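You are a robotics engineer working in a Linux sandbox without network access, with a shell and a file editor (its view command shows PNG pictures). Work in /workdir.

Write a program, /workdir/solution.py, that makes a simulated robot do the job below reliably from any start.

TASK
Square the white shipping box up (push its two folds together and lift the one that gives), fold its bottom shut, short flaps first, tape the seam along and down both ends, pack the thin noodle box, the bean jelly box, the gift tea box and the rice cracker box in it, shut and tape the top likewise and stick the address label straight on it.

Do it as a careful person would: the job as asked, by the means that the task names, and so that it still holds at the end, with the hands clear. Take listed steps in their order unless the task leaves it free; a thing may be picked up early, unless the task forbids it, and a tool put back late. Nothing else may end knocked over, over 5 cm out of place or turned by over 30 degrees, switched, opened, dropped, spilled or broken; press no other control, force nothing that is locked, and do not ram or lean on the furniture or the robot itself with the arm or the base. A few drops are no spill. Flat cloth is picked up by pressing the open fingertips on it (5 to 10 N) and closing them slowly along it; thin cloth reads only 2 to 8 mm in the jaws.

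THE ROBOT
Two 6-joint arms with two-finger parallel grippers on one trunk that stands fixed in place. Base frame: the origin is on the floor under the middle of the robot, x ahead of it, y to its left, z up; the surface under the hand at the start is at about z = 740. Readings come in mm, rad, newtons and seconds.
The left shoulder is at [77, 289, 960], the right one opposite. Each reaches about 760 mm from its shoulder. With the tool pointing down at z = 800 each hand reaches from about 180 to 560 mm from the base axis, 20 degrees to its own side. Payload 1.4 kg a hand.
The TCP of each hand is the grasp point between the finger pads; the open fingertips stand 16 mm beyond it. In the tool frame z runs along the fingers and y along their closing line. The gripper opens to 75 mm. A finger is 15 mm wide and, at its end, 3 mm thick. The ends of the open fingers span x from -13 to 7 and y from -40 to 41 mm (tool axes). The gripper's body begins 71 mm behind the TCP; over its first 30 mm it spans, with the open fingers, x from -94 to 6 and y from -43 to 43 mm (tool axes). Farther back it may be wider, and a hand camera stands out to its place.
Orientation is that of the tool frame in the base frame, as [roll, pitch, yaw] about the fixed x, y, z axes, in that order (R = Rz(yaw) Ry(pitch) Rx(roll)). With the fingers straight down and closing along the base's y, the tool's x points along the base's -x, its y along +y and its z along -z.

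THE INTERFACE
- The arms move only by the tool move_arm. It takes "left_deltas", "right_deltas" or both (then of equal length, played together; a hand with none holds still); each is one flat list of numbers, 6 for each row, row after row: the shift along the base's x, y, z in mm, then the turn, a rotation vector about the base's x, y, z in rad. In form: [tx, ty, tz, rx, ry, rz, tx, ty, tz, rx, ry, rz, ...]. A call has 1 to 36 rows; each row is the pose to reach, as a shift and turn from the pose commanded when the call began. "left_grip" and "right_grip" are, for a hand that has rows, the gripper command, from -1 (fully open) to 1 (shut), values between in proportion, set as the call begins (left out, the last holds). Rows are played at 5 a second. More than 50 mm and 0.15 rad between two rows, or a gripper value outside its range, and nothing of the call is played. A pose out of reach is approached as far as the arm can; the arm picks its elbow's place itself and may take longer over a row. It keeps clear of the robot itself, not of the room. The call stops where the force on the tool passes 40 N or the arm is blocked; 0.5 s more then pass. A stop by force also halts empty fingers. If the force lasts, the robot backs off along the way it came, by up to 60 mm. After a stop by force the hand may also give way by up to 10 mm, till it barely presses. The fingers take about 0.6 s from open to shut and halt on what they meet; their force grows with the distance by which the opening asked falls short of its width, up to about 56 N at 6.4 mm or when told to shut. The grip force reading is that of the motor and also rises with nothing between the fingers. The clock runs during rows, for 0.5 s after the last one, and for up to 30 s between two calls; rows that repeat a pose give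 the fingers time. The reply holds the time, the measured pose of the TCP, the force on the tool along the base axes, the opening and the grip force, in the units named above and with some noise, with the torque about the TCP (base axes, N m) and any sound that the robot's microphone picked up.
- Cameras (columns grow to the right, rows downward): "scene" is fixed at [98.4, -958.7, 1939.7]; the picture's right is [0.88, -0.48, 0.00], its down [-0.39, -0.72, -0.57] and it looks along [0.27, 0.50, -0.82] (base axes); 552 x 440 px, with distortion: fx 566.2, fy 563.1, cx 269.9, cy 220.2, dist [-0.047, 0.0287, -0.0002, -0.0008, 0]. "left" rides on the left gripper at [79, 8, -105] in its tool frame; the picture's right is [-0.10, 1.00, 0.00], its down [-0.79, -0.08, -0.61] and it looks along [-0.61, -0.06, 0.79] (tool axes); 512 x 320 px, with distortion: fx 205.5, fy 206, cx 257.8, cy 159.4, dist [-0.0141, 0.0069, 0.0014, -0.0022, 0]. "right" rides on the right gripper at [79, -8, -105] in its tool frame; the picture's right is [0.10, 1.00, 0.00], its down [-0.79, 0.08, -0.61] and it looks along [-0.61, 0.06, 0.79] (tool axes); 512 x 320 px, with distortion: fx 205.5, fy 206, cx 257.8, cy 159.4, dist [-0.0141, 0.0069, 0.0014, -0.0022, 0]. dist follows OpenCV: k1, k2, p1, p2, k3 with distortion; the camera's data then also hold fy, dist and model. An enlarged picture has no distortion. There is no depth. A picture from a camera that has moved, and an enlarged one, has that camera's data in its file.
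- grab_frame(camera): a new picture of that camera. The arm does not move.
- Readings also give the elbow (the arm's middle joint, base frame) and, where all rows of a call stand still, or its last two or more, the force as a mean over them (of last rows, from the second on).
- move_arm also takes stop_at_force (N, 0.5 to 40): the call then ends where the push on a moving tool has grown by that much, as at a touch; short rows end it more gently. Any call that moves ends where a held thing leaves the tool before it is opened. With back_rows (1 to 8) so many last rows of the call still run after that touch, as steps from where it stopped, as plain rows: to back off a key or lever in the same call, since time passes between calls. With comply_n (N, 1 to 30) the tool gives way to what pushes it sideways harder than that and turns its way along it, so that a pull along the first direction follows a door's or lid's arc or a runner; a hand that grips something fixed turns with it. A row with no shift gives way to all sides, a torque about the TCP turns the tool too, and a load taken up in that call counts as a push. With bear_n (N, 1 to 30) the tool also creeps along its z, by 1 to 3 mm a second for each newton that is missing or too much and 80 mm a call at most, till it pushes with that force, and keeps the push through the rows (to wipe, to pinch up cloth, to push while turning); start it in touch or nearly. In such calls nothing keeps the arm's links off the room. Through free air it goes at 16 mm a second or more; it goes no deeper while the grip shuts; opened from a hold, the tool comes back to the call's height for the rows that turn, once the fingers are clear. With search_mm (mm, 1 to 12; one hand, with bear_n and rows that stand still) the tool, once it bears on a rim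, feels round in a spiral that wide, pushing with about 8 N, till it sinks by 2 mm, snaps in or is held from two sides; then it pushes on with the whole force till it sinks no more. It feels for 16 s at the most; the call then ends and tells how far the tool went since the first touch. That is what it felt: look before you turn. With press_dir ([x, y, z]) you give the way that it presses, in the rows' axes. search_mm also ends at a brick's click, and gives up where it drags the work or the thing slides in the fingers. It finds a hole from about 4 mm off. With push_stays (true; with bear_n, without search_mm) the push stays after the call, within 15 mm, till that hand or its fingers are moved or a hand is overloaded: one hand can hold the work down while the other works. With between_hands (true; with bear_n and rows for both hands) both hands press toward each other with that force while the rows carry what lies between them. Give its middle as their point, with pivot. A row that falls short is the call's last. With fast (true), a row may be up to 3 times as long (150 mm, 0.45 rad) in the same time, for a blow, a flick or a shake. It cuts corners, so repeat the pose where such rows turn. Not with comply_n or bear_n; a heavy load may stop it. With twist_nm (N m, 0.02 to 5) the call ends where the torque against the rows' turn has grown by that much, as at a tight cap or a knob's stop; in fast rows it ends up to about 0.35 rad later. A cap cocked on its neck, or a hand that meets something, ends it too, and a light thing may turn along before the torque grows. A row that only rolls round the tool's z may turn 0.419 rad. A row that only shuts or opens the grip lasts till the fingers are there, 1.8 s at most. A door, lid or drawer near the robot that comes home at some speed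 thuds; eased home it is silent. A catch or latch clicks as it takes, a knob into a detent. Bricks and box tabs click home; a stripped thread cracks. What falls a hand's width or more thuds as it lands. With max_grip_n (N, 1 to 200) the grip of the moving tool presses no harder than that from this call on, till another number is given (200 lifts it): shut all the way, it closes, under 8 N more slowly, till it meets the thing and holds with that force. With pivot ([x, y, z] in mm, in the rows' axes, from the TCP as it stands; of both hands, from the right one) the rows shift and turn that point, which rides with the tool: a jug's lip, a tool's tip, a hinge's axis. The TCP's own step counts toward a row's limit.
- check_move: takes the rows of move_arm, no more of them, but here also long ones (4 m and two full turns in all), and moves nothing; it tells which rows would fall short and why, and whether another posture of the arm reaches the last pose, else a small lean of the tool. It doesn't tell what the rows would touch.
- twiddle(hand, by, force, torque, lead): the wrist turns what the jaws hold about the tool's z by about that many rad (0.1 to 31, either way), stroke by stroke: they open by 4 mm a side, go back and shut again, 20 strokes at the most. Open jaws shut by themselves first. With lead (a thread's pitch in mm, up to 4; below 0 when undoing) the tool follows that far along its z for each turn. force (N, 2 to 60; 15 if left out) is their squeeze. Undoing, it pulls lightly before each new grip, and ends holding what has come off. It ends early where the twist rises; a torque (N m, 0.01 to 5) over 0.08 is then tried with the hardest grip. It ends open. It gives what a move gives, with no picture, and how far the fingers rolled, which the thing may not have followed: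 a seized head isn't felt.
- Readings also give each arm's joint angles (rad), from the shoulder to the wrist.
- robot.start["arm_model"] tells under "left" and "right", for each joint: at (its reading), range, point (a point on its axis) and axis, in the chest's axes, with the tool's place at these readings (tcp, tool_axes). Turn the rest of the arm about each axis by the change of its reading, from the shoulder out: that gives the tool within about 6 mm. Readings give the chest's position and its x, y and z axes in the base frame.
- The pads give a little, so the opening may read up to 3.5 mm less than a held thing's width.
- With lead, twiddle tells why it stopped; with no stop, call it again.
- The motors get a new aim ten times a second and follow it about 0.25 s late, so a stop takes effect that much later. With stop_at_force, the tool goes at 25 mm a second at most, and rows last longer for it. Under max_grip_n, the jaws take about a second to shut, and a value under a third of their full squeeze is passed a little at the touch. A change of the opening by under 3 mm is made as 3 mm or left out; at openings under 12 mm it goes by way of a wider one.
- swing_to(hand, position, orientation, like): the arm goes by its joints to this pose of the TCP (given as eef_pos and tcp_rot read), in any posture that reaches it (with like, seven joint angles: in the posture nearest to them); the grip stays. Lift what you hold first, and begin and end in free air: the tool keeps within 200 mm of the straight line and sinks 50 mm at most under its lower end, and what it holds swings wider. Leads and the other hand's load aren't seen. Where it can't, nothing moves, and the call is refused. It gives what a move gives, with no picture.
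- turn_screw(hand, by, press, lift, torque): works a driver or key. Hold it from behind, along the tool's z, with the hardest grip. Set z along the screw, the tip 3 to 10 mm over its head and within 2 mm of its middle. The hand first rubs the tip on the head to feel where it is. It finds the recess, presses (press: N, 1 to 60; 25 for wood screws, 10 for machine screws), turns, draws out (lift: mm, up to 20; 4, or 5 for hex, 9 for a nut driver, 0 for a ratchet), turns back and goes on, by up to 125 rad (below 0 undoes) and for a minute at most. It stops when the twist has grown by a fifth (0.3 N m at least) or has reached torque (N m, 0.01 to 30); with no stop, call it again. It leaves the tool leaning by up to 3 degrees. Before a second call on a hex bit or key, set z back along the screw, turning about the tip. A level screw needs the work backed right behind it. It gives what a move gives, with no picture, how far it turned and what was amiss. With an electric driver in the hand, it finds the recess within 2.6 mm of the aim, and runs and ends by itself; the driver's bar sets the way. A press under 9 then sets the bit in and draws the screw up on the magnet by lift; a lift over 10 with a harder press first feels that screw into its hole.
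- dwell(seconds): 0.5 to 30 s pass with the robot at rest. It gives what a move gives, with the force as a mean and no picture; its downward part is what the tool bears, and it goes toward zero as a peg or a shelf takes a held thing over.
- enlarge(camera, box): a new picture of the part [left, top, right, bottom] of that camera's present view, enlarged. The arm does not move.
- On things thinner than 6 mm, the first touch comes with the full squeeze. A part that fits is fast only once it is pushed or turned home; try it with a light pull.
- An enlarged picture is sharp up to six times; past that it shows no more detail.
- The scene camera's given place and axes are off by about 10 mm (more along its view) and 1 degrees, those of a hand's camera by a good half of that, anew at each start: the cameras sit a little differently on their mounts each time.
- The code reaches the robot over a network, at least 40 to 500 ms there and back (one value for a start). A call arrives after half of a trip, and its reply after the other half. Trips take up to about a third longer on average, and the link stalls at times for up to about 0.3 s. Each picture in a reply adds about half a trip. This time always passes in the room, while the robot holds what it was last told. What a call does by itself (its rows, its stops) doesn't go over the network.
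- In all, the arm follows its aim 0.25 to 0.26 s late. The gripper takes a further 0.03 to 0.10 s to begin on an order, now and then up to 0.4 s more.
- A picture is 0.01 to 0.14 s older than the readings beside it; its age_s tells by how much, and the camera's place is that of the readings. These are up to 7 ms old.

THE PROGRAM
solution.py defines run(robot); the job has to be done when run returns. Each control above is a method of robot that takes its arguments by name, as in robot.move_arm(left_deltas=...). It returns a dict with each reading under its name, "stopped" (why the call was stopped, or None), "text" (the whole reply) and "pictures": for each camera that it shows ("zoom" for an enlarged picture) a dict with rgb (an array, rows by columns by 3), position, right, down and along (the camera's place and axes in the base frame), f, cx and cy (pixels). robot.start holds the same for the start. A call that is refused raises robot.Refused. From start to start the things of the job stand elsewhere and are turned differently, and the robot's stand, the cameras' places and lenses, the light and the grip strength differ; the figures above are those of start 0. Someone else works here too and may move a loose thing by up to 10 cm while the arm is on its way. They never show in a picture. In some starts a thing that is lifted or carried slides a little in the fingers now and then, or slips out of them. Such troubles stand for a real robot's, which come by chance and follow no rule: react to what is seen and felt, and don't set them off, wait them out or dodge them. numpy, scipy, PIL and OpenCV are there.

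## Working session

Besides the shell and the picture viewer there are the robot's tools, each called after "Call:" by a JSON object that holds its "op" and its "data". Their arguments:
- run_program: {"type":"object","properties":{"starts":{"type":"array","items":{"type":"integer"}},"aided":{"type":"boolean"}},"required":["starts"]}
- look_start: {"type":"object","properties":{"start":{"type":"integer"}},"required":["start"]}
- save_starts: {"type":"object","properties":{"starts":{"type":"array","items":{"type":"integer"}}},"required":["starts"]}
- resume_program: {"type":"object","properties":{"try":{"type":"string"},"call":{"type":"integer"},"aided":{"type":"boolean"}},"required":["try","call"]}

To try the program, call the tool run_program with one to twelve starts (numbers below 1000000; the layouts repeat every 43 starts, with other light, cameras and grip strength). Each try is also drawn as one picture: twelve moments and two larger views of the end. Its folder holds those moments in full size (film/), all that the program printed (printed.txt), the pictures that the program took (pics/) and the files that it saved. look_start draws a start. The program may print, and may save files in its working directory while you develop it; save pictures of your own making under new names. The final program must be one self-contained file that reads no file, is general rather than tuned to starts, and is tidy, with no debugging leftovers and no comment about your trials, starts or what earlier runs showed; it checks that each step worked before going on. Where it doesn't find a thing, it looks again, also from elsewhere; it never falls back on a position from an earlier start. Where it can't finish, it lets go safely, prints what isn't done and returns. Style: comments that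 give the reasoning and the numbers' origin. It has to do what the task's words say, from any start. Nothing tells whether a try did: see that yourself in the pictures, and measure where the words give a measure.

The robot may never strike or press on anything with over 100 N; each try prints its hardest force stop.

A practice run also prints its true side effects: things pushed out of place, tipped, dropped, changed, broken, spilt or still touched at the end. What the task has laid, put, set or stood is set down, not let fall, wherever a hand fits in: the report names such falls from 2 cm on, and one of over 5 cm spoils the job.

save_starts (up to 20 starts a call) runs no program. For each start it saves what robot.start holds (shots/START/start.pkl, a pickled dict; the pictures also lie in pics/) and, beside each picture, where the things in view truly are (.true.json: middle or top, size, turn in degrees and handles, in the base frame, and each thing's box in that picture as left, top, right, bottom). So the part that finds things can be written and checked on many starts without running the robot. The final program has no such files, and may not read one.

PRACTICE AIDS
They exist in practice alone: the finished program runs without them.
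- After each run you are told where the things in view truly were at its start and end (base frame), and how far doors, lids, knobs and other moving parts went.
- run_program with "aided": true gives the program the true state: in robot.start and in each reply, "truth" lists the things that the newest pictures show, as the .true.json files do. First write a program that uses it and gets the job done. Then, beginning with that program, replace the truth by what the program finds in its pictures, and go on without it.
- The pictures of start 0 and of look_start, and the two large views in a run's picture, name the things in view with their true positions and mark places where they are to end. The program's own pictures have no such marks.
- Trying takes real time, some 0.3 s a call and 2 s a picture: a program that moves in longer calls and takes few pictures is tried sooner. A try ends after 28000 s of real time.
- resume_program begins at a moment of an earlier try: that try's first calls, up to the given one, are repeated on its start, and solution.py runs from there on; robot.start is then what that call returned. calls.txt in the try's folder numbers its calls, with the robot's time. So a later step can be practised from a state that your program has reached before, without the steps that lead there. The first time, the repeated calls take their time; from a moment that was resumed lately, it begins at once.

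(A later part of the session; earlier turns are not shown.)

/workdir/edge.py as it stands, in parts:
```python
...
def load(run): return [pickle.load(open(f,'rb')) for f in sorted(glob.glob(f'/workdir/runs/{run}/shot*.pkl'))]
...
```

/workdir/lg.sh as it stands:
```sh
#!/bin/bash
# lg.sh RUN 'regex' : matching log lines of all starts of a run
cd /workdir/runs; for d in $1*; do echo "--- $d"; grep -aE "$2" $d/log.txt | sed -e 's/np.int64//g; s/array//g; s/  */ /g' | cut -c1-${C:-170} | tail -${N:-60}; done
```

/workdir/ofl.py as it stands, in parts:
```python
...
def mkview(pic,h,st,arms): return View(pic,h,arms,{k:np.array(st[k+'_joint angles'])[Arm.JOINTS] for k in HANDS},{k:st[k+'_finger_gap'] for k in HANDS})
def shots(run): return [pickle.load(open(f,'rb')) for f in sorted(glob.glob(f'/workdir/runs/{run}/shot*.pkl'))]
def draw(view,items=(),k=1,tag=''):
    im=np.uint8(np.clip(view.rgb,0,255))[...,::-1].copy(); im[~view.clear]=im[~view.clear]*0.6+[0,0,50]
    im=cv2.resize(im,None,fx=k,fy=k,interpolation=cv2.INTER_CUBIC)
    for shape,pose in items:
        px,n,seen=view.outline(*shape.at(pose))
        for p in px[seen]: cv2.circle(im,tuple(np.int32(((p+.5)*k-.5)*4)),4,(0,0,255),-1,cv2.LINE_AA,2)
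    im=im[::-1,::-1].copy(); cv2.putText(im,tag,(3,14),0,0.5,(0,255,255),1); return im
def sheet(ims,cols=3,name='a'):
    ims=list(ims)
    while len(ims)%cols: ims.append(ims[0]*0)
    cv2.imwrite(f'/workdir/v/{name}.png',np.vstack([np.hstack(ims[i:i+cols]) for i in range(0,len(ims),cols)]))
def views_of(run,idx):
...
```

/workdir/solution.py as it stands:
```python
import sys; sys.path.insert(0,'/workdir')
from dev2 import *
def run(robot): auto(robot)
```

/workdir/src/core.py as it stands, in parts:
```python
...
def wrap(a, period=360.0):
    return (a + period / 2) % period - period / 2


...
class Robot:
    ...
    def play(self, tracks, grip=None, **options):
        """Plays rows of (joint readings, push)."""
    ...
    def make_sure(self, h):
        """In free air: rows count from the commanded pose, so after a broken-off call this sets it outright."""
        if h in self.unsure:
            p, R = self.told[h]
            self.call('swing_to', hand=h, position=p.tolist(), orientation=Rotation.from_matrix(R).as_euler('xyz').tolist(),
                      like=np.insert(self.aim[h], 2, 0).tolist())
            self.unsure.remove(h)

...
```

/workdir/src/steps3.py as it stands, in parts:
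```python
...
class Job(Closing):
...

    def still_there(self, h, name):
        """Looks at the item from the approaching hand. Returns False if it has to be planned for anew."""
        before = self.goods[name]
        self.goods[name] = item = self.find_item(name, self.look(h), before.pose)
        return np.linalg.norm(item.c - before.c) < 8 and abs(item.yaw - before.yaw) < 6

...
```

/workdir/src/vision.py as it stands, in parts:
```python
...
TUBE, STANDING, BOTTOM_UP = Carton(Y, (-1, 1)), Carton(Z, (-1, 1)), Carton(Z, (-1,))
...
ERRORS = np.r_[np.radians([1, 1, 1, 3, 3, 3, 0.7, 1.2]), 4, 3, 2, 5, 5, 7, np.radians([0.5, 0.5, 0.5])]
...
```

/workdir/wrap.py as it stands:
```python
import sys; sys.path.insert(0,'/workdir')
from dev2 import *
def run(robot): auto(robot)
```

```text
truly, at the start (base frame, mm): white shipping box middle [349.0, -160.0, 742.0], turned -60.0 degrees; thin noodle box middle [376.0, 233.0, 754.0], turned 94.0 degrees; white shipping box inside top [310.0, -182.0, 828.0], turned -60.0 degrees; bean jelly box middle [349.0, 37.0, 755.0], turned -176.0 degrees; gift tea box middle [253.0, 143.0, 760.0], turned -60.0 degrees; rice cracker box middle [259.0, 290.0, 760.0], turned -1.0 degrees; address label middle [513.0, 51.0, 815.0], turned -97.0 degrees; white shipping box left wall middle [331.0, -130.0, 749.0], turned to 2.0 degrees (shut 90.0, open 0.0); white shipping box left bottom flap middle [253.0, -174.0, 749.0], turned to 0.0 degrees (shut 90.0, open 0.0); white shipping box front bottom flap middle [267.0, -207.0, 742.0], turned to 0.0 degrees (shut 90.0, open 0.0); white shipping box left top flap middle [410.0, -85.0, 749.0], turned to 0.0 degrees (shut 90.0, open 0.0); white shipping box front top flap middle [430.0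, -113.0, 742.0], turned to 0.0 degrees (shut 90.0, open 0.0); white shipping box back wall middle [433.0, -307.0, 752.0], turned to 178.0 degrees (shut 90.0, open 0.0); white shipping box back bottom flap middle [352.0, -354.0, 752.0], turned to 0.0 degrees (shut 90.0, open 0.0); white shipping box back top flap middle [515.0, -261.0, 752.0], turned to 0.0 degrees (shut 90.0, open 0.0); white shipping box right bottom flap middle [373.0, -383.0, 745.0], turned to -0.0 degrees (shut 90.0, open 0.0)
truly, at the end (base frame, mm): white shipping box middle [403.0, -339.0, 792.0], turned 176.0 degrees; address label middle [412.0, -212.0, 845.0], turned -94.0 degrees; blue tape gun middle [440.0, -631.0, 769.0], turned 22.0 degrees; white shipping box front top flap middle [406.0, -296.0, 843.0], turned to 90.1 degrees (shut 90.0, open 0.0); white shipping box right top flap middle [330.0, -247.0, 839.0], turned to 89.8 degrees (shut 90.0, open 0.0); white shipping box left top flap middle [487.0, -258.0, 839.0], turned to 89.8 degrees (shut 90.0, open 0.0); white shipping box front bottom flap middle [406.0, -296.0, 742.0], turned to 90.0 degrees (shut 90.0, open 0.0); white shipping box back top flap middle [412.0, -209.0, 843.0], turned to 90.1 degrees (shut 90.0, open 0.0); white shipping box right wall middle [287.0, -244.0, 792.0], turned to 90.0 degrees (shut 90.0, open 0.0); white shipping box left wall middle [530.0, -261.0, 792.0], turned to 90.0 degrees (shut 90.0, open 0.0)
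truly, parts that move: white shipping box left wall turns from 90 (shut) to 0 (open) degrees: 2 at the start, 2 to 135 on the way, 90 at the end; white shipping box left bottom flap turns from 90 (shut) to 0 (open) degrees: 0 at the start, 0 to 95.9 on the way, 89.7 at the end; white shipping box front bottom flap turns from 90 (shut) to 0 (open) degrees: 0 at the start, -0.9 to 90.3 on the way, 90 at the end; white shipping box left top flap turns from 90 (shut) to 0 (open) degrees: 0 at the start, 0 to 104 on the way, 89.8 at the end; white shipping box front top flap turns from 90 (shut) to 0 (open) degrees: 0 at the start, -0.9 to 90.3 on the way, 90.1 at the end; white shipping box back wall turns from 90 (shut) to 0 (open) degrees: 178 at the start, 45 to 178 on the way, 90 at the end; white shipping box back bottom flap turns from 90 (shut) to 0 (open) degrees: 0 at the start, 0 to 90.3 on the way, 90 at the end; white shipping box back top flap turns from 90 (shut) to 0 (open) degrees: 0 at the start, -2.7 to 90.3 on the way, 90.1 at the end

start 54: the program ran to its end; ended at 1436 s after 773 calls; force stops 0; side effects: none; picture: runs/080_start54/film.png
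truly, at the start (base frame, mm): white shipping box middle [307.0, -112.0, 742.0], turned -90.0 degrees; thin noodle box middle [395.0, 262.0, 754.0], turned -92.0 degrees; white shipping box inside top [263.0, -112.0, 828.0], turned -90.0 degrees; bean jelly box middle [299.0, 49.0, 755.0], turned -3.0 degrees; gift tea box middle [325.0, 127.0, 760.0], turned -168.0 degrees; rice cracker box middle [238.0, 310.0, 760.0], turned 134.0 degrees; address label middle [513.0, 44.0, 815.0], turned -78.0 degrees; white shipping box left wall middle [307.0, -77.0, 749.0], turned to 2.0 degrees (shut 90.0, open 0.0); white shipping box left top flap middle [397.0, -77.0, 749.0], turned to 0.0 degrees (shut 90.0, open 0.0); white shipping box front top flap middle [401.0, -112.0, 742.0], turned to 0.0 degrees (shut 90.0, open 0.0); white shipping box left bottom flap middle [217.0, -77.0, 749.0], turned to 0.0 degrees (shut 90.0, open 0.0); white shipping box front bottom flap middle [213.0, -112.0, 742.0], turned to 0.0 degrees (shut 90.0, open 0.0); white shipping box back wall middle [308.0, -282.0, 752.0], turned to 178.0 degrees (shut 90.0, open 0.0); label feeder middle [539.0, 49.0, 777.0], turned -78.0 degrees; white shipping box back top flap middle [401.0, -282.0, 752.0], turned to 0.0 degrees (shut 90.0, open 0.0); white shipping box back bottom flap middle [214.0, -282.0, 752.0], turned to 0.0 degrees (shut 90.0, open 0.0)
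truly, at the end (base frame, mm): white shipping box middle [409.0, -356.0, 792.0], turned 175.0 degrees; address label middle [420.0, -229.0, 845.0], turned -95.0 degrees; blue tape gun middle [443.0, -566.0, 769.0], turned -1.0 degrees; white shipping box front top flap middle [412.0, -313.0, 843.0], turned to 90.1 degrees (shut 90.0, open 0.0); white shipping box right top flap middle [338.0, -262.0, 839.0], turned to 89.9 degrees (shut 90.0, open 0.0); white shipping box front bottom flap middle [412.0, -313.0, 742.0], turned to 90.0 degrees (shut 90.0, open 0.0); white shipping box back top flap middle [420.0, -226.0, 843.0], turned to 90.1 degrees (shut 90.0, open 0.0); white shipping box right wall middle [295.0, -258.0, 792.0], turned to 89.8 degrees (shut 90.0, open 0.0); white shipping box back wall middle [423.0, -183.0, 792.0], turned to 90.2 degrees (shut 90.0, open 0.0)
truly, parts that move: white shipping box left wall turns from 90 (shut) to 0 (open) degrees: 2 at the start, 2 to 135 on the way, 89.8 at the end; white shipping box left top flap turns from 90 (shut) to 0 (open) degrees: 0 at the start, 0 to 104 on the way, 89.9 at the end; white shipping box front top flap turns from 90 (shut) to 0 (open) degrees: 0 at the start, -0.4 to 90.3 on the way, 90.1 at the end; white shipping box left bottom flap turns from 90 (shut) to 0 (open) degrees: 0 at the start, 0 to 100.8 on the way, 89.7 at the end; white shipping box front bottom flap turns from 90 (shut) to 0 (open) degrees: 0 at the start, -1.7 to 90.3 on the way, 90 at the end; white shipping box back wall turns from 90 (shut) to 0 (open) degrees: 178 at the start, 45 to 178 on the way, 90.2 at the end; white shipping box back top flap turns from 90 (shut) to 0 (open) degrees: 0 at the start, -3.3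 to 90.3 on the way, 90.1 at the end; white shipping box back bottom flap turns from 90 (shut) to 0 (open) degrees: 0 at the start, -0.2 to 90.3 on the way, 90 at the end
Trouble with packing: stopped in row 5 (right hand): the held thing left the tool; the commanded pose is now the measured one

start 55: the program ran to its end; ended at 1464 s after 807 calls; force stops 0; side effects: none; picture: runs/080_start55/film.png
truly, at the start (base frame, mm): white shipping box middle [405.0, -116.0, 742.0], turned -90.0 degrees; thin noodle box middle [509.0, 268.0, 754.0], turned -21.0 degrees; white shipping box inside top [361.0, -117.0, 828.0], turned -90.0 degrees; bean jelly box middle [321.0, 53.0, 755.0], turned 8.0 degrees; gift tea box middle [362.0, 197.0, 760.0], turned 124.0 degrees; rice cracker box middle [297.0, 309.0, 760.0], turned -16.0 degrees; address label middle [497.0, 94.0, 815.0], turned -77.0 degrees; white shipping box left bottom flap middle [315.0, -82.0, 749.0], turned to 0.0 degrees (shut 90.0, open 0.0); white shipping box front bottom flap middle [311.0, -117.0, 742.0], turned to 0.0 degrees (shut 90.0, open 0.0); white shipping box left wall middle [405.0, -81.0, 749.0], turned to 2.0 degrees (shut 90.0, open 0.0); white shipping box back bottom flap middle [312.0, -287.0, 752.0], turned to 0.0 degrees (shut 90.0, open 0.0); label feeder middle [523.0, 99.0, 777.0], turned -77.0 degrees; white shipping box back wall middle [406.0, -286.0, 752.0], turned to 178.0 degrees (shut 90.0, open 0.0); white shipping box right bottom flap middle [317.0, -322.0, 745.0], turned to -0.0 degrees (shut 90.0, open 0.0); white shipping box left top flap middle [495.0, -80.0, 749.0], turned to 0.0 degrees (shut 90.0, open 0.0); white shipping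 box front top flap middle [499.0, -116.0, 742.0], turned to 0.0 degrees (shut 90.0, open 0.0)
truly, at the end (base frame, mm): white shipping box middle [390.0, -326.0, 792.0], turned 175.0 degrees; address label middle [403.0, -197.0, 845.0], turned -95.0 degrees; blue tape gun middle [451.0, -537.0, 769.0], turned 9.0 degrees; white shipping box front top flap middle [394.0, -283.0, 843.0], turned to 90.1 degrees (shut 90.0, open 0.0); white shipping box right top flap middle [319.0, -233.0, 839.0], turned to 89.9 degrees (shut 90.0, open 0.0); white shipping box front bottom flap middle [394.0, -283.0, 742.0], turned to 90.0 degrees (shut 90.0, open 0.0); white shipping box right wall middle [276.0, -229.0, 792.0], turned to 89.9 degrees (shut 90.0, open 0.0); white shipping box back top flap middle [401.0, -196.0, 843.0], turned to 90.1 degrees (shut 90.0, open 0.0)
truly, parts that move: white shipping box left bottom flap turns from 90 (shut) to 0 (open) degrees: 0 at the start, 0 to 101.4 on the way, 89.7 at the end; white shipping box front bottom flap turns from 90 (shut) to 0 (open) degrees: 0 at the start, -0.4 to 90.3 on the way, 90 at the end; white shipping box left wall turns from 90 (shut) to 0 (open) degrees: 2 at the start, 2 to 135 on the way, 89.9 at the end; white shipping box back bottom flap turns from 90 (shut) to 0 (open) degrees: 0 at the start, 0 to 90.3 on the way, 90 at the end; white shipping box back wall turns from 90 (shut) to 0 (open) degrees: 178 at the start, 45 to 178 on the way, 90.1 at the end; white shipping box right bottom flap turns from 90 (shut) to 0 (open) degrees: -0 at the start, -0 to 104.9 on the way, 89.7 at the end; white shipping box left top flap turns from 90 (shut) to 0 (open) degrees: 0 at the start, 0 to 104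 on the way, 89.9 at the end; white shipping box front top flap turns from 90 (shut) to 0 (open) degrees: 0 at the start, 0 to 90.3 on the way, 90.1 at the end
Trouble with packing: stopped in row 5 (left hand): the held thing left the tool; the commanded pose is now the measured one

start 57: the program ran to its end; ended at 1681 s after 777 calls; force stops 0; side effects: none; picture: runs/080_start57/film.png
truly, at the start (base frame, mm): white shipping box middle [472.0, -244.0, 742.0], turned -73.0 degrees; thin noodle box middle [431.0, 194.0, 754.0], turned -46.0 degrees; white shipping box inside top [429.0, -257.0, 828.0], turned -73.0 degrees; bean jelly box middle [429.0, -35.0, 755.0], turned 17.0 degrees; gift tea box middle [476.0, 62.0, 760.0], turned 159.0 degrees; rice cracker box middle [596.0, 232.0, 760.0], turned -65.0 degrees; address label middle [678.0, -18.0, 815.0], turned -63.0 degrees; white shipping box left bottom flap middle [376.0, -237.0, 749.0], turned to 0.0 degrees (shut 90.0, open 0.0); white shipping box front bottom flap middle [382.0, -272.0, 742.0], turned to 0.0 degrees (shut 90.0, open 0.0); white shipping box left wall middle [461.0, -211.0, 749.0], turned to 2.0 degrees (shut 90.0, open 0.0); white shipping box left top flap middle [547.0, -184.0, 749.0], turned to 0.0 degrees (shut 90.0, open 0.0); white shipping box front top flap middle [562.0, -216.0, 742.0], turned to 0.0 degrees (shut 90.0, open 0.0); white shipping box back bottom flap middle [433.0, -434.0, 752.0], turned to 0.0 degrees (shut 90.0, open 0.0); white shipping box back wall middle [522.0, -406.0, 752.0], turned to 178.0 degrees (shut 90.0, open 0.0); white shipping box right bottom flap middle [447.0, -467.0, 745.0], turned to -0.0 degrees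 (shut 90.0, open 0.0); white shipping box right wall middle [533.0, -440.0, 745.0], turned to 2.0 degrees (shut 90.0, open 0.0)
truly, at the end (base frame, mm): white shipping box middle [415.0, -354.0, 792.0], turned 175.0 degrees; address label middle [433.0, -231.0, 845.0], turned -95.0 degrees; white shipping box front top flap middle [419.0, -311.0, 843.0], turned to 90.1 degrees (shut 90.0, open 0.0); blue tape gun middle [525.0, -672.0, 769.0], turned 2.0 degrees; white shipping box right top flap middle [345.0, -260.0, 839.0], turned to 89.8 degrees (shut 90.0, open 0.0); white shipping box left top flap middle [502.0, -275.0, 839.0], turned to 89.8 degrees (shut 90.0, open 0.0); white shipping box right wall middle [302.0, -256.0, 792.0], turned to 90.0 degrees (shut 90.0, open 0.0); white shipping box front bottom flap middle [419.0, -311.0, 742.0], turned to 90.0 degrees (shut 90.0, open 0.0); white shipping box back top flap middle [428.0, -224.0, 843.0], turned to 90.1 degrees (shut 90.0, open 0.0); white shipping box left wall middle [545.0, -279.0, 792.0], turned to 90.0 degrees (shut 90.0, open 0.0)
truly, parts that move: white shipping box left bottom flap turns from 90 (shut) to 0 (open) degrees: 0 at the start, 0 to 97.5 on the way, 89.7 at the end; white shipping box front bottom flap turns from 90 (shut) to 0 (open) degrees: 0 at the start, -0.6 to 90.3 on the way, 90 at the end; white shipping box left wall turns from 90 (shut) to 0 (open) degrees: 2 at the start, 2 to 135 on the way, 90 at the end; white shipping box left top flap turns from 90 (shut) to 0 (open) degrees: 0 at the start, 0 to 104 on the way, 89.8 at the end; white shipping box front top flap turns from 90 (shut) to 0 (open) degrees: 0 at the start, -0.5 to 90.3 on the way, 90.1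 at the end; white shipping box back bottom flap turns from 90 (shut) to 0 (open) degrees: 0 at the start, -0.9 to 90.3 on the way, 90 at the end; white shipping box back wall turns from 90 (shut) to 0 (open) degrees: 178 at the start, 45 to 178 on the way, 90 at the end; white shipping box right bottom flap turns from 90 (shut) to 0 (open) degrees: -0 at the start, -0 to 105.8 on the way, 89.9 at the end
Trouble with making room: stopped in row 2 (right hand): the held thing left the tool; the commanded pose is now the measured one
Trouble with letting go: stopped in row 1 (right hand): the held thing left the tool; the commanded pose is now the measured one

start 16: the program ran to its end; ended at 1516 s after 814 calls; force stops 0; side effects: none; picture: runs/080_start16/film.png
truly, at the start (base frame, mm): white shipping box middle [476.0, -47.0, 742.0], turned -89.0 degrees; thin noodle box middle [470.0, 366.0, 754.0], turned -1.0 degrees; white shipping box inside top [432.0, -48.0, 828.0], turned -89.0 degrees; bean jelly box middle [503.0, 143.0, 755.0], turned -2.0 degrees; gift tea box middle [548.0, 232.0, 760.0], turned 93.0 degrees; rice cracker box middle [623.0, 327.0, 760.0], turned -177.0 degrees; address label middle [651.0, 160.0, 815.0], turned -109.0 degrees; white shipping box left bottom flap middle [385.0, -14.0, 749.0], turned to 0.0 degrees (shut 90.0, open 0.0); white shipping box front bottom flap middle [382.0, -49.0, 742.0], turned to 0.0 degrees (shut 90.0, open 0.0); white shipping box back bottom flap middle [387.0, -219.0, 752.0], turned to 0.0 degrees (shut 90.0, open 0.0); white shipping box left wall middle [475.0, -12.0, 749.0], turned to 2.0 degrees (shut 90.0, open 0.0); white shipping box right bottom flap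 middle [391.0, -254.0, 745.0], turned to -0.0 degrees (shut 90.0, open 0.0); white shipping box back wall middle [480.0, -217.0, 752.0], turned to 178.0 degrees (shut 90.0, open 0.0); white shipping box right wall middle [481.0, -252.0, 745.0], turned to 2.0 degrees (shut 90.0, open 0.0); white shipping box left top flap middle [565.0, -9.0, 749.0], turned to 0.0 degrees (shut 90.0, open 0.0); white shipping box front top flap middle [570.0, -44.0, 742.0], turned to 0.0 degrees (shut 90.0, open 0.0)
truly, at the end (base frame, mm): white shipping box middle [426.0, -311.0, 792.0], turned 177.0 degrees; address label middle [432.0, -181.0, 845.0], turned -93.0 degrees; blue tape gun middle [514.0, -541.0, 769.0], turned -5.0 degrees; white shipping box front top flap middle [428.0, -268.0, 843.0], turned to 90.1 degrees (shut 90.0, open 0.0); white shipping box right top flap middle [351.0, -221.0, 839.0], turned to 89.8 degrees (shut 90.0, open 0.0); white shipping box left top flap middle [508.0, -228.0, 839.0], turned to 89.8 degrees (shut 90.0, open 0.0); white shipping box right wall middle [308.0, -219.0, 792.0], turned to 89.9 degrees (shut 90.0, open 0.0); white shipping box front bottom flap middle [428.0, -268.0, 742.0], turned to 90.0 degrees (shut 90.0, open 0.0); white shipping box back top flap middle [432.0, -181.0, 843.0], turned to 90.1 degrees (shut 90.0, open 0.0)
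truly, parts that move: white shipping box left bottom flap turns from 90 (shut) to 0 (open) degrees: 0 at the start, 0 to 96.8 on the way, 89.7 at the end; white shipping box front bottom flap turns from 90 (shut) to 0 (open) degrees: 0 at the start, 0 to 90.3 on the way, 90 at the end; white shipping box back bottom flap turns from 90 (shut) to 0 (open) degrees: 0 at the start, 0 to 90.3 on the way, 90 at the end; white shipping box left wall turns from 90 (shut) to 0 (open) degrees: 2 at the start, 2 to 135 on the way, 89.9 at the end; white shipping box right bottom flap turns from 90 (shut) to 0 (open) degrees: -0 at the start, -0 to 105.1 on the way, 89.7 at the end; white shipping box back wall turns from 90 (shut) to 0 (open) degrees: 178 at the start, 45 to 178 on the way, 90.1 at the end; white shipping box right wall turns from 90 (shut) to 0 (open) degrees: 2 at the start, 2 to 135 on the way, 89.9 at the end; white shipping box left top flap turns from 90 (shut) to 0 (open) degrees: 0 at the start, 0 to 104 on the way, 89.8 at the end

start 18: the program ran to its end; ended at 1528 s after 770 calls; force stops 0; side effects: none; picture: runs/080_start18/film.png
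truly, at the start (base frame, mm): white shipping box middle [419.0, -82.0, 742.0], turned -101.0 degrees; thin noodle box middle [472.0, 221.0, 754.0], turned -5.0 degrees; white shipping box inside top [375.0, -74.0, 828.0], turned -101.0 degrees; bean jelly box middle [417.0, 124.0, 755.0], turned -26.0 degrees; gift tea box middle [291.0, 204.0, 760.0], turned -107.0 degrees; rice cracker box middle [422.0, 320.0, 760.0], turned -172.0 degrees; address label middle [561.0, 116.0, 815.0], turned -90.0 degrees; white shipping box front bottom flap middle [327.0, -64.0, 742.0], turned to 0.0 degrees (shut 90.0, open 0.0); white shipping box left bottom flap middle [337.0, -31.0, 749.0], turned to 0.0 degrees (shut 90.0, open 0.0); white shipping box back bottom flap middle [295.0, -231.0, 752.0], turned to 0.0 degrees (shut 90.0, open 0.0); white shipping box left wall middle [425.0, -47.0, 749.0], turned to 2.0 degrees (shut 90.0, open 0.0); white shipping box right bottom flap middle [292.0, -266.0, 745.0], turned to -0.0 degrees (shut 90.0, open 0.0); white shipping box back wall middle [387.0, -249.0, 752.0], turned to 178.0 degrees (shut 90.0, open 0.0); white shipping box right wall middle [380.0, -283.0, 745.0], turned to 2.0 degrees (shut 90.0, open 0.0); white shipping box left top flap middle [514.0, -64.0, 749.0], turned to 0.0 degrees (shut 90.0, open 0.0); white shipping box front top flap middle [511.0, -100.0, 742.0], turned to 0.0 degrees (shut 90.0, open 0.0)
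truly, at the end (base frame, mm): white shipping box middle [403.0, -318.0, 792.0], turned 176.0 degrees; address label middle [413.0, -190.0, 845.0], turned -94.0 degrees; blue tape gun middle [443.0, -542.0, 769.0], turned 28.0 degrees; white shipping box front top flap middle [406.0, -275.0, 843.0], turned to 90.1 degrees (shut 90.0, open 0.0); white shipping box right top flap middle [330.0, -227.0, 839.0], turned to 89.9 degrees (shut 90.0, open 0.0); white shipping box left top flap middle [487.0, -237.0, 839.0], turned to 89.9 degrees (shut 90.0, open 0.0); white shipping box front bottom flap middle [406.0, -275.0, 742.0], turned to 90.0 degrees (shut 90.0, open 0.0); white shipping box right wall middle [287.0, -224.0, 792.0], turned to 90.0 degrees (shut 90.0, open 0.0); white shipping box back top flap middle [412.0, -188.0, 843.0], turned to 90.1 degrees (shut 90.0, open 0.0)
truly, parts that move: white shipping box front bottom flap turns from 90 (shut) to 0 (open) degrees: 0 at the start, -0.2 to 90.3 on the way, 90 at the end; white shipping box left bottom flap turns from 90 (shut) to 0 (open) degrees: 0 at the start, 0 to 97.2 on the way, 89.7 at the end; white shipping box back bottom flap turns from 90 (shut) to 0 (open) degrees: 0 at the start, 0 to 90.3 on the way, 90 at the end; white shipping box left wall turns from 90 (shut) to 0 (open) degrees: 2 at the start, 2 to 135 on the way, 90 at the end; white shipping box right bottom flap turns from 90 (shut) to 0 (open) degrees: -0 at the start, -0 to 104.8 on the way, 89.7 at the end; white shipping box back wall turns from 90 (shut) to 0 (open) degrees: 178 at the start, 45 to 178 on the way, 90 at the end; white shipping box right wall turns from 90 (shut) to 0 (open) degrees: 2 at the start, 2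 to 135 on the way, 90 at the end; white shipping box left top flap turns from 90 (shut) to 0 (open) degrees: 0 at the start, 0 to 104.2 on the way, 89.9 at the end
```

```bash
cd /workdir && rm -rf src_080 && cp -r src src_080
grep -a -A70 "== 8" runs/080_start47/log.txt | grep -av "ang \|true box\|\] box\|find the carton" | sed -e 's/array//g; s/np.float64//g; s/  */ /g' | cut -c1-200 | head -30
```

```text
== 8 packing
[415 1043s] hand_on thin noodle box (-1, (44.0), (0.0), (0.0)) [ 386. 85. -195.]
[418 1054s] find the thin noodle box (([627.5, 98.8, 171.2, 0. ]), 23, 39, 11)
[423 1060s] hand_on thin noodle box (-1, (34.0), (0.0), (0.0)) [ 386. 85. -195.]
[426 1068s] find the thin noodle box (([628.6, 97.5, 171.2, 0. ]), 25, 43, 12)
[431 1078s] gripped thin noodle box 47.4 48.0
[447 1100s] put_in thin noodle box (1, (-0.0), (-0.0), (-0.0))
[450 1110s] find the thin noodle box (([ 391.1, 85.9, -195.6, 0. ]), 40, 41, 28)
[457 1122s] gripped thin noodle box 47.4 48.0
[471 1146s] packed thin noodle box
 true [([456, -269, 761], 89, 0), ([566, 243, 755], -169, 0), ([514, -11, 760], -47, 0), ([389, -20, 760], 130, 0)]
[477 1151s] hand_on bean jelly box (1, (12.0), (-0.0), (0.0)) [386. 65. 0.]
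[480 1158s] find the bean jelly box (([548.9, 234.4, 10.7, 0. ]), 35, 39, 23)
[485 1168s] gripped bean jelly box 39.7 40.0
[501 1190s] put_in bean jelly box (1, (0.0), (0.0), (0.0))
[504 1200s] find the bean jelly box (([401.8, 75.2, 0.2, 0. ]), 44, 50, 29)
[509 1207s] hand_on bean jelly box (1, (0.0), (-0.0), (0.0)) [386. 65. 0.]
[512 1215s] find the bean jelly box (([389.8, 64.5, -0.5, 0. ]), 45, 50, 29)
[517 1220s] put_in bean jelly box (1, (0.0), (0.0), (0.0))
[520 1230s] find the bean jelly box (([403.6, 75.8, 0.3, 0. ]), 38, 50, 23)
[525 1238s] hand_on bean jelly box (1, (0.0), (-0.0), (0.0)) [386. 65. 0.]
[528 1245s] find the bean jelly box (([390.1, 64.5, -0.6, 0. ]), 41, 46, 27)
[533 1251s] put_in bean jelly box (1, (0.0), (0.0), (0.0))
[536 1260s] find the bean jelly box (([404. , 76.2, 0.3, 0. ]), 35, 50, 20)
[541 1268s] hand_on bean jelly box (1, (0.0), (-0.0), (0.0)) [386. 65. 0.]
[544 1276s] find the bean jelly box (([390.3, 65.4, -0.5, 0. ]), 46, 50, 30)
[549 1281s] put_in bean jelly box (1, (0.0), (0.0), (-12.0))
[552 1291s] find the bean jelly box (([398.6, 73.3, 0. , 0. ]), 46, 50, 31)
[557 1298s] hand_on bean jelly box (1, (0.0), (-0.0), (0.0)) [386. 65. 0.]
[560 1306s] find the bean jelly box (([390.1, 65. , -0.4, 0. ]), 45, 50, 29)
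```

```bash
cd /workdir && sed -n '/^def calibrate/,/^def table_edge/p' src/vision.py; grep -a -B2 -A26 "== 5" runs/080_start47/log.txt | grep -av "brown" | sed -e 's/array//g; s/np.float64//g; s/  */ /g' | cut -c1-170 | head -40
```

```text
def calibrate(arms, views, guess):
    """Finds both arms' errors, and the flat carton's pose, from views of it. Returns the pose and the views that agree."""
    matches = []
    for view in views:          # at first each view finds the carton by itself, with all six freedoms
        poses = search(FLAT, [view], grid(guess, 90, 12), guess[2] + np.arange(-15, 16, 5), slack=9)
        matches.append(best_match(FLAT, [view], poses[:2], **UNCALIBRATED))
    matches = [m for m in matches if m.share > 0.7 and m.hits > 30]
    if not matches:
        return guess, []
    x = np.r_[np.zeros(34), np.median([m.pose[:3] for m in matches], 0)]
    errors = lambda x: dict(zip(HANDS, x[:34].reshape(2, 17) * ERRORS))

    def misses(x):
        error = errors(x)
        return np.concatenate([m.misses(x[34:], [m.views[0].camera(error[m.views[0].hand])]) for m in matches])

    for scale in (6, 1.5, 0.8):
        # A view's points err together, so three px count as one standard deviation.
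        robust = lambda r: np.sign(r) * scale * np.sqrt(np.log1p((r / scale) ** 2))
        x = least_squares(lambda x: np.r_[robust(misses(x)) / 2, x[:34]], x, max_nfev=12).x
        for h in HANDS:
            arms[h].error = errors(x)[h]
        for view in views:
            view.update()
        matches = [Match(FLAT, [view], x[34:], spread=(1, 1, 0.3), reaches=(scale + 2,)) for view in views]
        matches = [m for m in matches if m.share > 0.6 and m.hits > 15]
        if not matches:
            break
    return x[34:], [m.views[0] for m in matches]


def table_edge(views, flat):
[154 362s] find the carton (([ 404.4, -281.7, -90.2, 0.3]), 171, 420, 24)
## checkpoint s4 call 154 t 361.5
== 5 folding the bottom shut
[163 389s] bridge 4.5 [-18.4 1.6 -25.2]
[167 396s] long flap -1 2.8 [-0.9 2. 2.9]
[168 398s] bent [-1.1 1.2 2.4]
[177 420s] long flap 1 2.8 [-0.1 1.3 2.8]
[178 422s] bent [-1. 3.3 8.5]
[182 432s] box
 ang backB=8 backW=90 frontB=27 frontT=2 leftB=85 rightB=84 rightT=-0 rightW=90 ('box', [334.0, -274.0, 876.0], -90.0, 90)
[185 432s] find the carton (([ 404.2, -278.2, -91.1, 0. ]), 106, 291, 0)
[188 443s] find the carton (([ 404.2, -278.4, -91.1, 0. ]), 105, 291, 0)
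[201 475s] find the carton (([ 403.2, -277.7, -90.9, 0. ]), 244, 647, 18)
FAILED Trouble('the carton is not to be seen') attempt:344 <lambda>:329 fold_flaps:150 spin:266 find_box:158 find:103
[201 475s] end
 ang backB=8 backW=90 frontB=27 frontT=2 leftB=85 rightB=84 rightT=-0 rightW=90 ('box', [334.0, -274.0, 876.0], -90.0, 90)
[204 499s] box
 ang backB=8 backW=90 frontB=27 frontT=2 leftB=85 rightB=84 rightT=-0 rightW=90 ('box', [334.0, -274.0, 876.0], -90.0, 90)
[207 499s] find the carton (([ 404. , -279. , -90.9, 0. ]), 108, 291, 5)
[210 510s] find the carton (([ 404. , -278.5, -90.9, 0. ]), 106, 291, 5)
[223 541s] find the carton (([ 403.3, -277.9, -90.9, 0. ]), 251, 647, 27)
[226 571s] long flap 1 2.8 [2.1 1.9 1.5]
[227 573s] bent [0.9 2. 2.6]
## checkpoint s5 call 232 t 586.0
== 6 taping the bottom
[232 586s] box
 ang backB=36 backW=90 frontB=27 frontT=0 leftB=85 rightB=86 rightT=-0 rightW=90 ('box', [336.0, -274.0, 876.0], -89.0, 90)
[235 586s] find the carton (([ 404.4, -277.8, -89.4, 0. ]), 128, 394, -11)
[238 597s] find the carton (([ 405.8, -277.6, -89.8, 0. ]), 98, 291, -6)
```

```bash
cd /workdir && cat ofl.py | head -40; cat > arms.py <<'EOF'
"""arms.py RUN : per start, where each hand's camera puts the goods it looks at before taking, minus the truth"""
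import sys,glob,pickle,re,numpy as np
np.set_printoptions(precision=0,suppress=True,linewidth=200)
for d in sorted(glob.glob(f'/workdir/runs/{sys.argv[1]}_*')):
    L=open(d+'/log.txt',errors='ignore').read().replace('array','')
    F={int(m[1]):(m[2],np.array(m[3].split(','),float)) for m in re.finditer(r'\[(\d+) \d+s\]\s+find the (\w+ \w+ box) \(\(\[([^\]]*)\]',L)}
    out={'left':[],'right':[]}
    for f in sorted(glob.glob(d+'/shot*.pkl')):
        p=pickle.load(open(f,'rb'))
        if 'still_there' in p['tag'] and p['call'] in F:
            n,pose=F[p['call']]
            if n in p['fresh']: out[p['cam']].append(pose[:2]-p['truth'][n]['centre'][:2])
    print(d[-7:],'L',*out['left'][:3],'R',*out['right'][:4])
EOF
python3 arms.py 080; python3 arms.py 076
```

```text
"""offline helpers for src modules"""
import sys,pickle,glob; sys.path.insert(0,'/workdir/src')
from vision import *
np.set_printoptions(precision=1,suppress=True,linewidth=220)
def start(n): return pickle.load(open(f'/workdir/shots/{n}/start.pkl','rb'))
def mkarms(S): return {h:Arm(S['arm_model'][h],np.array(S['chest position'])) for h in HANDS}
def mkview(pic,h,st,arms): return View(pic,h,arms,{k:np.array(st[k+'_joint angles'])[Arm.JOINTS] for k in HANDS},{k:st[k+'_finger_gap'] for k in HANDS})
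def shots(run): return [pickle.load(open(f,'rb')) for f in sorted(glob.glob(f'/workdir/runs/{run}/shot*.pkl'))]
def draw(view,items=(),k=1,tag=''):
    im=np.uint8(np.clip(view.rgb,0,255))[...,::-1].copy(); im[~view.clear]=im[~view.clear]*0.6+[0,0,50]
    im=cv2.resize(im,None,fx=k,fy=k,interpolation=cv2.INTER_CUBIC)
    for shape,pose in items:
        px,n,seen=view.outline(*shape.at(pose))
        for p in px[seen]: cv2.circle(im,tuple(np.int32(((p+.5)*k-.5)*4)),4,(0,0,255),-1,cv2.LINE_AA,2)
    im=im[::-1,::-1].copy(); cv2.putText(im,tag,(3,14),0,0.5,(0,255,255),1); return im
def sheet(ims,cols=3,name='a'):
    ims=list(ims)
    while len(ims)%cols: ims.append(ims[0]*0)
    cv2.imwrite(f'/workdir/v/{name}.png',np.vstack([np.hstack(ims[i:i+cols]) for i in range(0,len(ims),cols)]))
def views_of(run,idx):
    P=shots(run); arms=mkarms(pickle.load(open(f'/workdir/runs/{run}/s0.ck','rb'))['now'] if 0 else start(0)); V=[]
    ck=sorted(glob.glob(f'/workdir/runs/{run}/*.ck'))[0]; import steps3; arms=pickle.load(open(ck,'rb'))['arm']
    for i in idx:
        p=P[i]
        for h in HANDS: arms[h].error=p['error'][h]; arms[h].load=p['load'][h]
        V.append(mkview(p,p['cam'],p['state'],arms))
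    return V
start10 L [0. 9.] [-0. -4.] [-0. -3.] R [-4. -1.] [-3. -0.] [-3. -1.] [-3. -0.]
start16 L [  9. -11.] [  9. -11.] [  4. -12.] R [  2. -10.] [  2. -10.] [ 2. -9.] [ 3. -9.]
start18 L [-4. -3.] [-4. -2.] [-4. -4.] R [-2. -1.] [-3. -1.] [-4. -1.] [-4. -0.]
start43 L [-6. -1.] [-4. -3.] R [-3. -0.] [-5.  0.] [-4.  1.] [-5.  1.]
start44 L [-8. -8.] [-8. -8.] [-10.  -6.] R [-10.  -4.] [-10.  -4.] [-9. -4.] [-10.  -4.]
start47 L [-26.  -6.] [-25.  -8.] [-17.  -9.] R [-14.  -6.] [-3.  2.] [-1.  3.] [-1.  3.]
start50 L [10. -2.] [8. 2.] [7. 0.] R [11.  3.] [10.  4.] [12.  2.] [10.  2.]
start52 L [-3.  1.] [ 1. -1.] [ 2. -0.] R [-0. -0.] [ 1. -0.] [ 0. -0.] [0. 2.]
start54 L [-6. -5.] [-6. -2.] R [-9. -3.] [-9. -2.] [-6. -2.] [-5. -0.]
start55 L [-12.  12.] [-2.  7.] [-2.  7.] R [-10.   2.] [5. 6.] [4. 6.] [4. 6.]
start57 L [-14.   5.] [-8.  4.] [-14.   5.] R [-12.   2.] [-11.   5.] [-13.   5.] [-13.   4.]
_start8 L [-4. -2.] [-4. -2.] R [-8. -0.] [-9.  0.] [-7.  0.] [-3. -1.]
start13 L [-7. -2.] [-10.  -1.] [-8.  0.] R [-10.   4.] [-9.  2.] [-9.  4.] [-9.  3.]
start15 L [1. 8.] [3. 6.] [2. 6.] R [5. 7.] [5. 6.] [5. 6.] [4. 6.]
start17 L [1. 1.] [1. 2.] [1. 1.] R [1. 3.] [2. 2.] [1. 3.] [1. 2.]
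start19 L [-7.  4.] [-8. -1.] [-8. -0.] R [-5.  3.] [-5.  3.] [-5.  4.] [-5.  3.]
_start2 L [ 1. -5.] [ 1. -4.] [ 3. -6.] R [-0. -1.] [-0. -2.] [-0. -3.] [-1. -3.]
_start5 L [10. -6.] [12. -6.] [21. -5.] R [11.  0.] [14.  0.] [14.  0.] [13.  0.]
_start6 L [ 9. -2.] [7. 1.] [10. -0.] R [4. 1.] [6. 1.] [4. 2.] [4. 2.]
_start8 L R
```

```bash
cd /workdir && cat > /tmp/t.py <<'EOF'
import sys; sys.path.insert(0,'/workdir')
from ofl import *
run='080_start47'; P=shots(run)
idx=[i for i,p in enumerate(P) if p['call'] in (184,185,234,235) and p['cam']!='scene']
V=views_of(run,idx); t=[i for i,p in enumerate(P) if p['cam']!='scene'][:2]
V0=views_of(run,t)
sheet([draw(v,[(BOTTOM_UP,vec(404.2,-278,-90.5,0,0,0,0))],1) for v in V]+[draw(v) for v in V0],3)
import pickle
ck=pickle.load(open(f'runs/{run}/s0.ck','rb'))
for h in HANDS: print(h,ck['arm'][h].error/ERRORS)
print(ERRORS)
EOF
python3 /tmp/t.py; grep -a "find the carton" runs/080_start47/log.txt | sed -e 's/.*\]), //' | head -40 | tr '\n' ' '; echo; for s in 43 44 50 8 52 10 54 55 57 16 18; do grep -a "find the carton" runs/080_start$s/log.txt | sed -e 's/.*\]), //; s/)//' | awk -F, -v s=$s '{r=$1/$2; if(NR==1||r<m)m=r; if(NR==1||$3<k)k=$3} END{printf "%s: min share %.2f score %d n=%d; ",s,m,k,NR}'; done
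```

```text
left [ 1.1  0.6 -1.1  1.   0.4  1.3  0.1 -0.  -0.6  0.4  0.5 -1.3 -0.4 -0.3 -0.5  0.7  0.7]
right [-0.5 -0.1  0.7  1.4 -0.1 -1.2 -0.4 -0.8  0.6 -0.4 -1.9  0.4 -0.3  1.6 -1.1 -0.7 -0.9]
[0.  0.  0.  0.1 0.1 0.1 0.  0.  4.  3.  2.  5.  5.  7.  0.  0.  0. ]
200, 425, 40) 140, 285, 31) 143, 285, 30) 208, 419, 48) 171, 420, 24) 106, 291, 0) 105, 291, 0) 244, 647, 18) 108, 291, 5) 106, 291, 5) 251, 647, 27) 128, 394, -11) 98, 291, -6) 270, 647, 42) 195, 396, 50) 200, 396, 55) 195, 389, 58) 164, 323, 48) 181, 391, 41) 179, 391, 41) 180, 391, 38) 174, 391, 35) 144, 288, 39) 133, 288, 30) 129, 288, 24) 135, 288, 30) 125, 288, 22) 144, 288, 36) 135, 288, 29) 128, 289, 25) 131, 290, 25) 136, 288, 30) 137, 288, 31) 142, 287, 39) 132, 287, 28) 128, 288, 23) 133, 288, 27) 128, 288, 25) 134, 288, 27) 131, 287, 25) 
43: min share 0.44 score 31 n=31; 44: min share 0.43 score 24 n=34; 50: min share 0.45 score 33 n=33; 8: min share 0.41 score 17 n=41; 52: min share 0.39 score 10 n=38; 10: min share 0.43 score 28 n=34; 54: min share 0.48 score 29 n=37; 55: min share 0.38 score 9 n=41; 57: min share 0.50 score 29 n=35; 16: min share 0.48 score 32 n=36; 18: min share 0.40 score 19 n=36; 
```

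View /workdir/v/a.png

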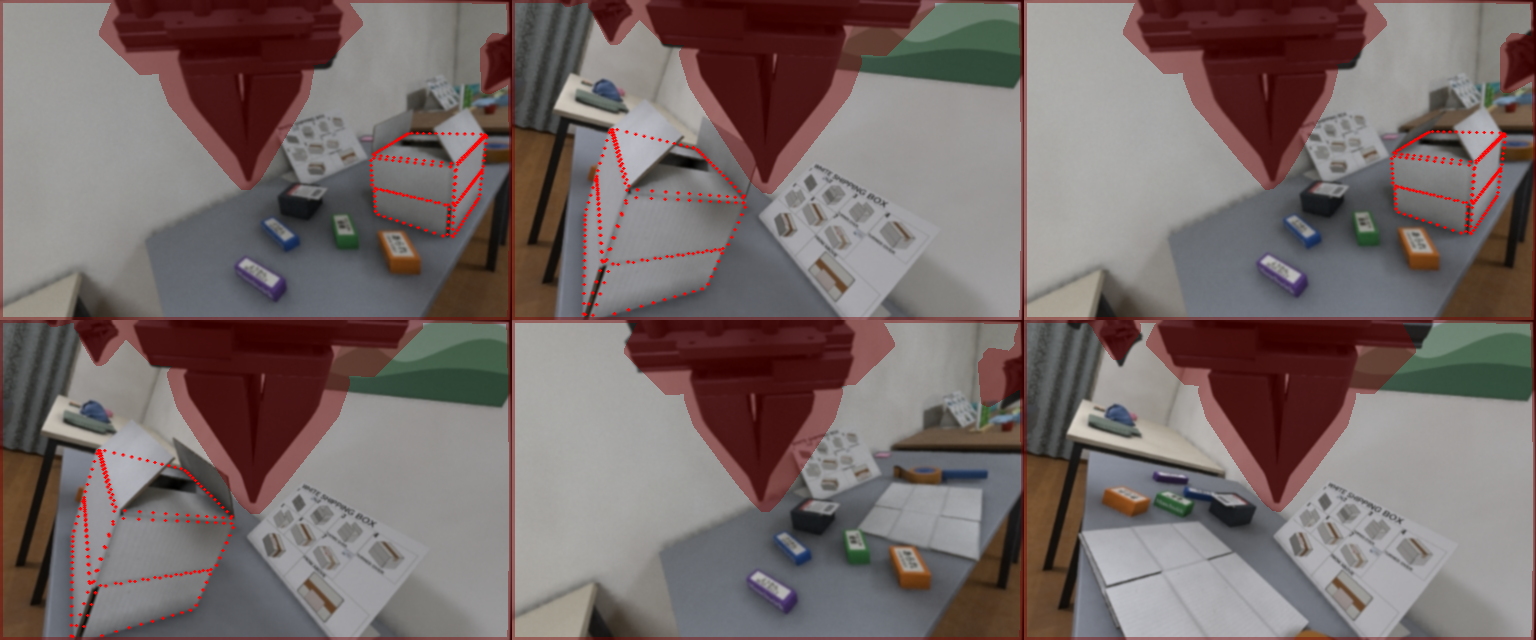

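```bash
cd /workdir && grep -a -A75 "== 4" runs/080_start8/log.txt | grep -aE "bridge|bent|long flap|find the|FAILED|ang|straighten" | sed -e 's/array//g; s/np.float64//g; s/  */ /g; s/(.box.*//' | cut -c1-110 | head -32; echo; N=40 ./lg.sh 080 'bent' | awk '{printf "%s ", $0} /---/{print ""}' | sed 's/\[[0-9]* [0-9]*s\] bent \[ *[^ ]* [^ ]* //g; s/\]//g' | cut -c1-200; sed -n '/^def nearby/,/^def locate/p;/^def around/,/^$/p' src/vision.py
```

```text
 ang backB=-0 backT=0 backW=86 frontB=0 frontT=0 rightB=0 rightT=-0 rightW=94 
[121 219s] find the carton (([ 402.5, -251.8, -94.1, -3.5]), 241, 425, 73)
[124 229s] straighten 2.7 2.7
 ang backB=-0 backT=0 backW=89 frontB=-0 frontT=0 rightB=0 rightT=-0 rightW=91 
[131 237s] find the carton (([ 400.9, -255.7, -90.3, -0.5]), 233, 423, 69)
[140 254s] bridge 4.5 [-17.4 1.4 -25.9]
[144 259s] long flap -1 2.7 [-3.2 1.7 -0.3]
[145 262s] bent [-4.2 -2.2 3.9]
[154 280s] long flap 1 2.7 [-1.1 0.8 4.4]
[155 282s] bent [-2.3 2.5 16. ]
 ang backB=5 backW=90 frontB=23 frontT=1 leftB=84 rightB=84 rightT=-0 rightW=90 
[162 290s] find the carton (([ 405.6, -240. , -90.2, 0. ]), 135, 292, 30)
 ang backB=5 backW=90 frontB=23 frontT=1 leftB=84 rightB=84 rightT=-0 rightW=90 
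[168 307s] find the carton (([ 401.1, -251.6, -90.4, 0. ]), 123, 287, 20)
[171 318s] long flap 1 2.7 [0.7 1.5 2. ]
[172 321s] bent [-2.3 2.9 9.5]
 ang backB=7 backW=90 frontB=24 frontT=1 leftB=84 rightB=84 rightT=-0 rightW=90 
[179 329s] find the carton (([ 403.4, -254.6, -91.4, 0. ]), 127, 287, 22)
[182 341s] long flap 1 2.7 [-0.2 0.5 3.1]
[183 344s] bent [-1.7 3.2 10.3]
 ang backB=7 backW=90 frontB=24 frontT=1 leftB=84 rightB=84 rightT=-0 rightW=90 
[190 352s] find the carton (([ 409.6, -255.6, -92.1, 0. ]), 126, 287, 22)
[193 364s] long flap 1 2.7 [1. 0.5 3.8]
[194 367s] bent [-2.7 2.9 8.9]
 ang backB=8 backW=90 frontB=24 frontT=1 leftB=84 rightB=84 rightT=-0 rightW=90 
[201 374s] find the carton (([ 414.9, -258.7, -93.1, 0. ]), 119, 287, 17)
 ang backB=8 backW=90 frontB=24 frontT=2 leftB=84 rightB=84 rightT=-0 rightW=90 
[207 397s] find the carton (([ 403.9, -254.3, -91.4, 0. ]), 122, 287, 20)
[210 409s] long flap 1 2.7 [0.2 1.1 3.5]
[211 412s] bent [-2.4 4.2 9.4]
FAILED Trouble('the long flaps do not fold over the short ones') attempt:344 <lambda>:329 fold_flaps:158
 ang backB=8 backW=90 frontB=24 frontT=1 leftB=84 rightB=84 rightT=-0 rightW=90 

--- 080_start10 
0.9 2.7 2.3 2.  --- 080_start16 
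1.  2.7 2.1 3.9 --- 080_start18 
0.8 1.6 2.1 1.4 --- 080_start43 
1.2 6.2 1.  3.4 --- 080_start44 
1.7 1.5 2.9 0.9 --- 080_start47 
2.4 8.5 2.6 --- 080_start50 
0.3 3.6 0.7 3.9 --- 080_start52 
3.4 8.1 5.5 1.2 2.4 --- 080_start54 
23.4 2.3 1.9 2.6 1.9 --- 080_start55 
-0.8 4.4 1.4 2.3 --- 080_start57 
-0.1 9.7 4.5 0.8 3.2 --- 080_start8 
3.9 16.  9.5 10.3 8.9 9.4 6.8 3.  2.4 
def nearby(shape, views, guess, good, shears=(0,)):
    """The shape within 30 mm and 9 degrees of the guess, if that share of its edges is found there."""
    poses = search(shape, views, grid(guess, 30, 6), guess[2] + np.arange(-9, 10, 3), 4, shears)
    match = best_match(shape, views, poses, spread=(15, 15, 8, max(shears)))
    return match if match.hits >= 20 and match.share >= good else None


def around(shape, views, guess, good, shears=(0,)):
def around(shape, views, guess, good, shears=(0,)):
    """The shape near the guess, or else as far from it as a push or a slip may have taken it."""
    """The shape near the guess, or else as far from it as a push or a slip may have taken it."""
    wide = lambda: search(shape, views, grid(guess, 170, 10), guess[2] + np.arange(-45, 46, 5), 6, shape.wide_shears)
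    wide = lambda: search(shape, views, grid(guess, 170, 10), guess[2] + np.arange(-45, 46, 5), 6, shape.wide_shears)
    return nearby(shape, views, guess, good, shears) or best_match(shape, views, wide(), spread=(15, 15, 8, max(shears)))
    return nearby(shape, views, guess, good, shears) or best_match(shape, views, wide(), spread=(15, 15, 8, max(shears)))



def locate(shape, views, height, yaws, channel=None, reach=45, allowed=lambda p: True):
```

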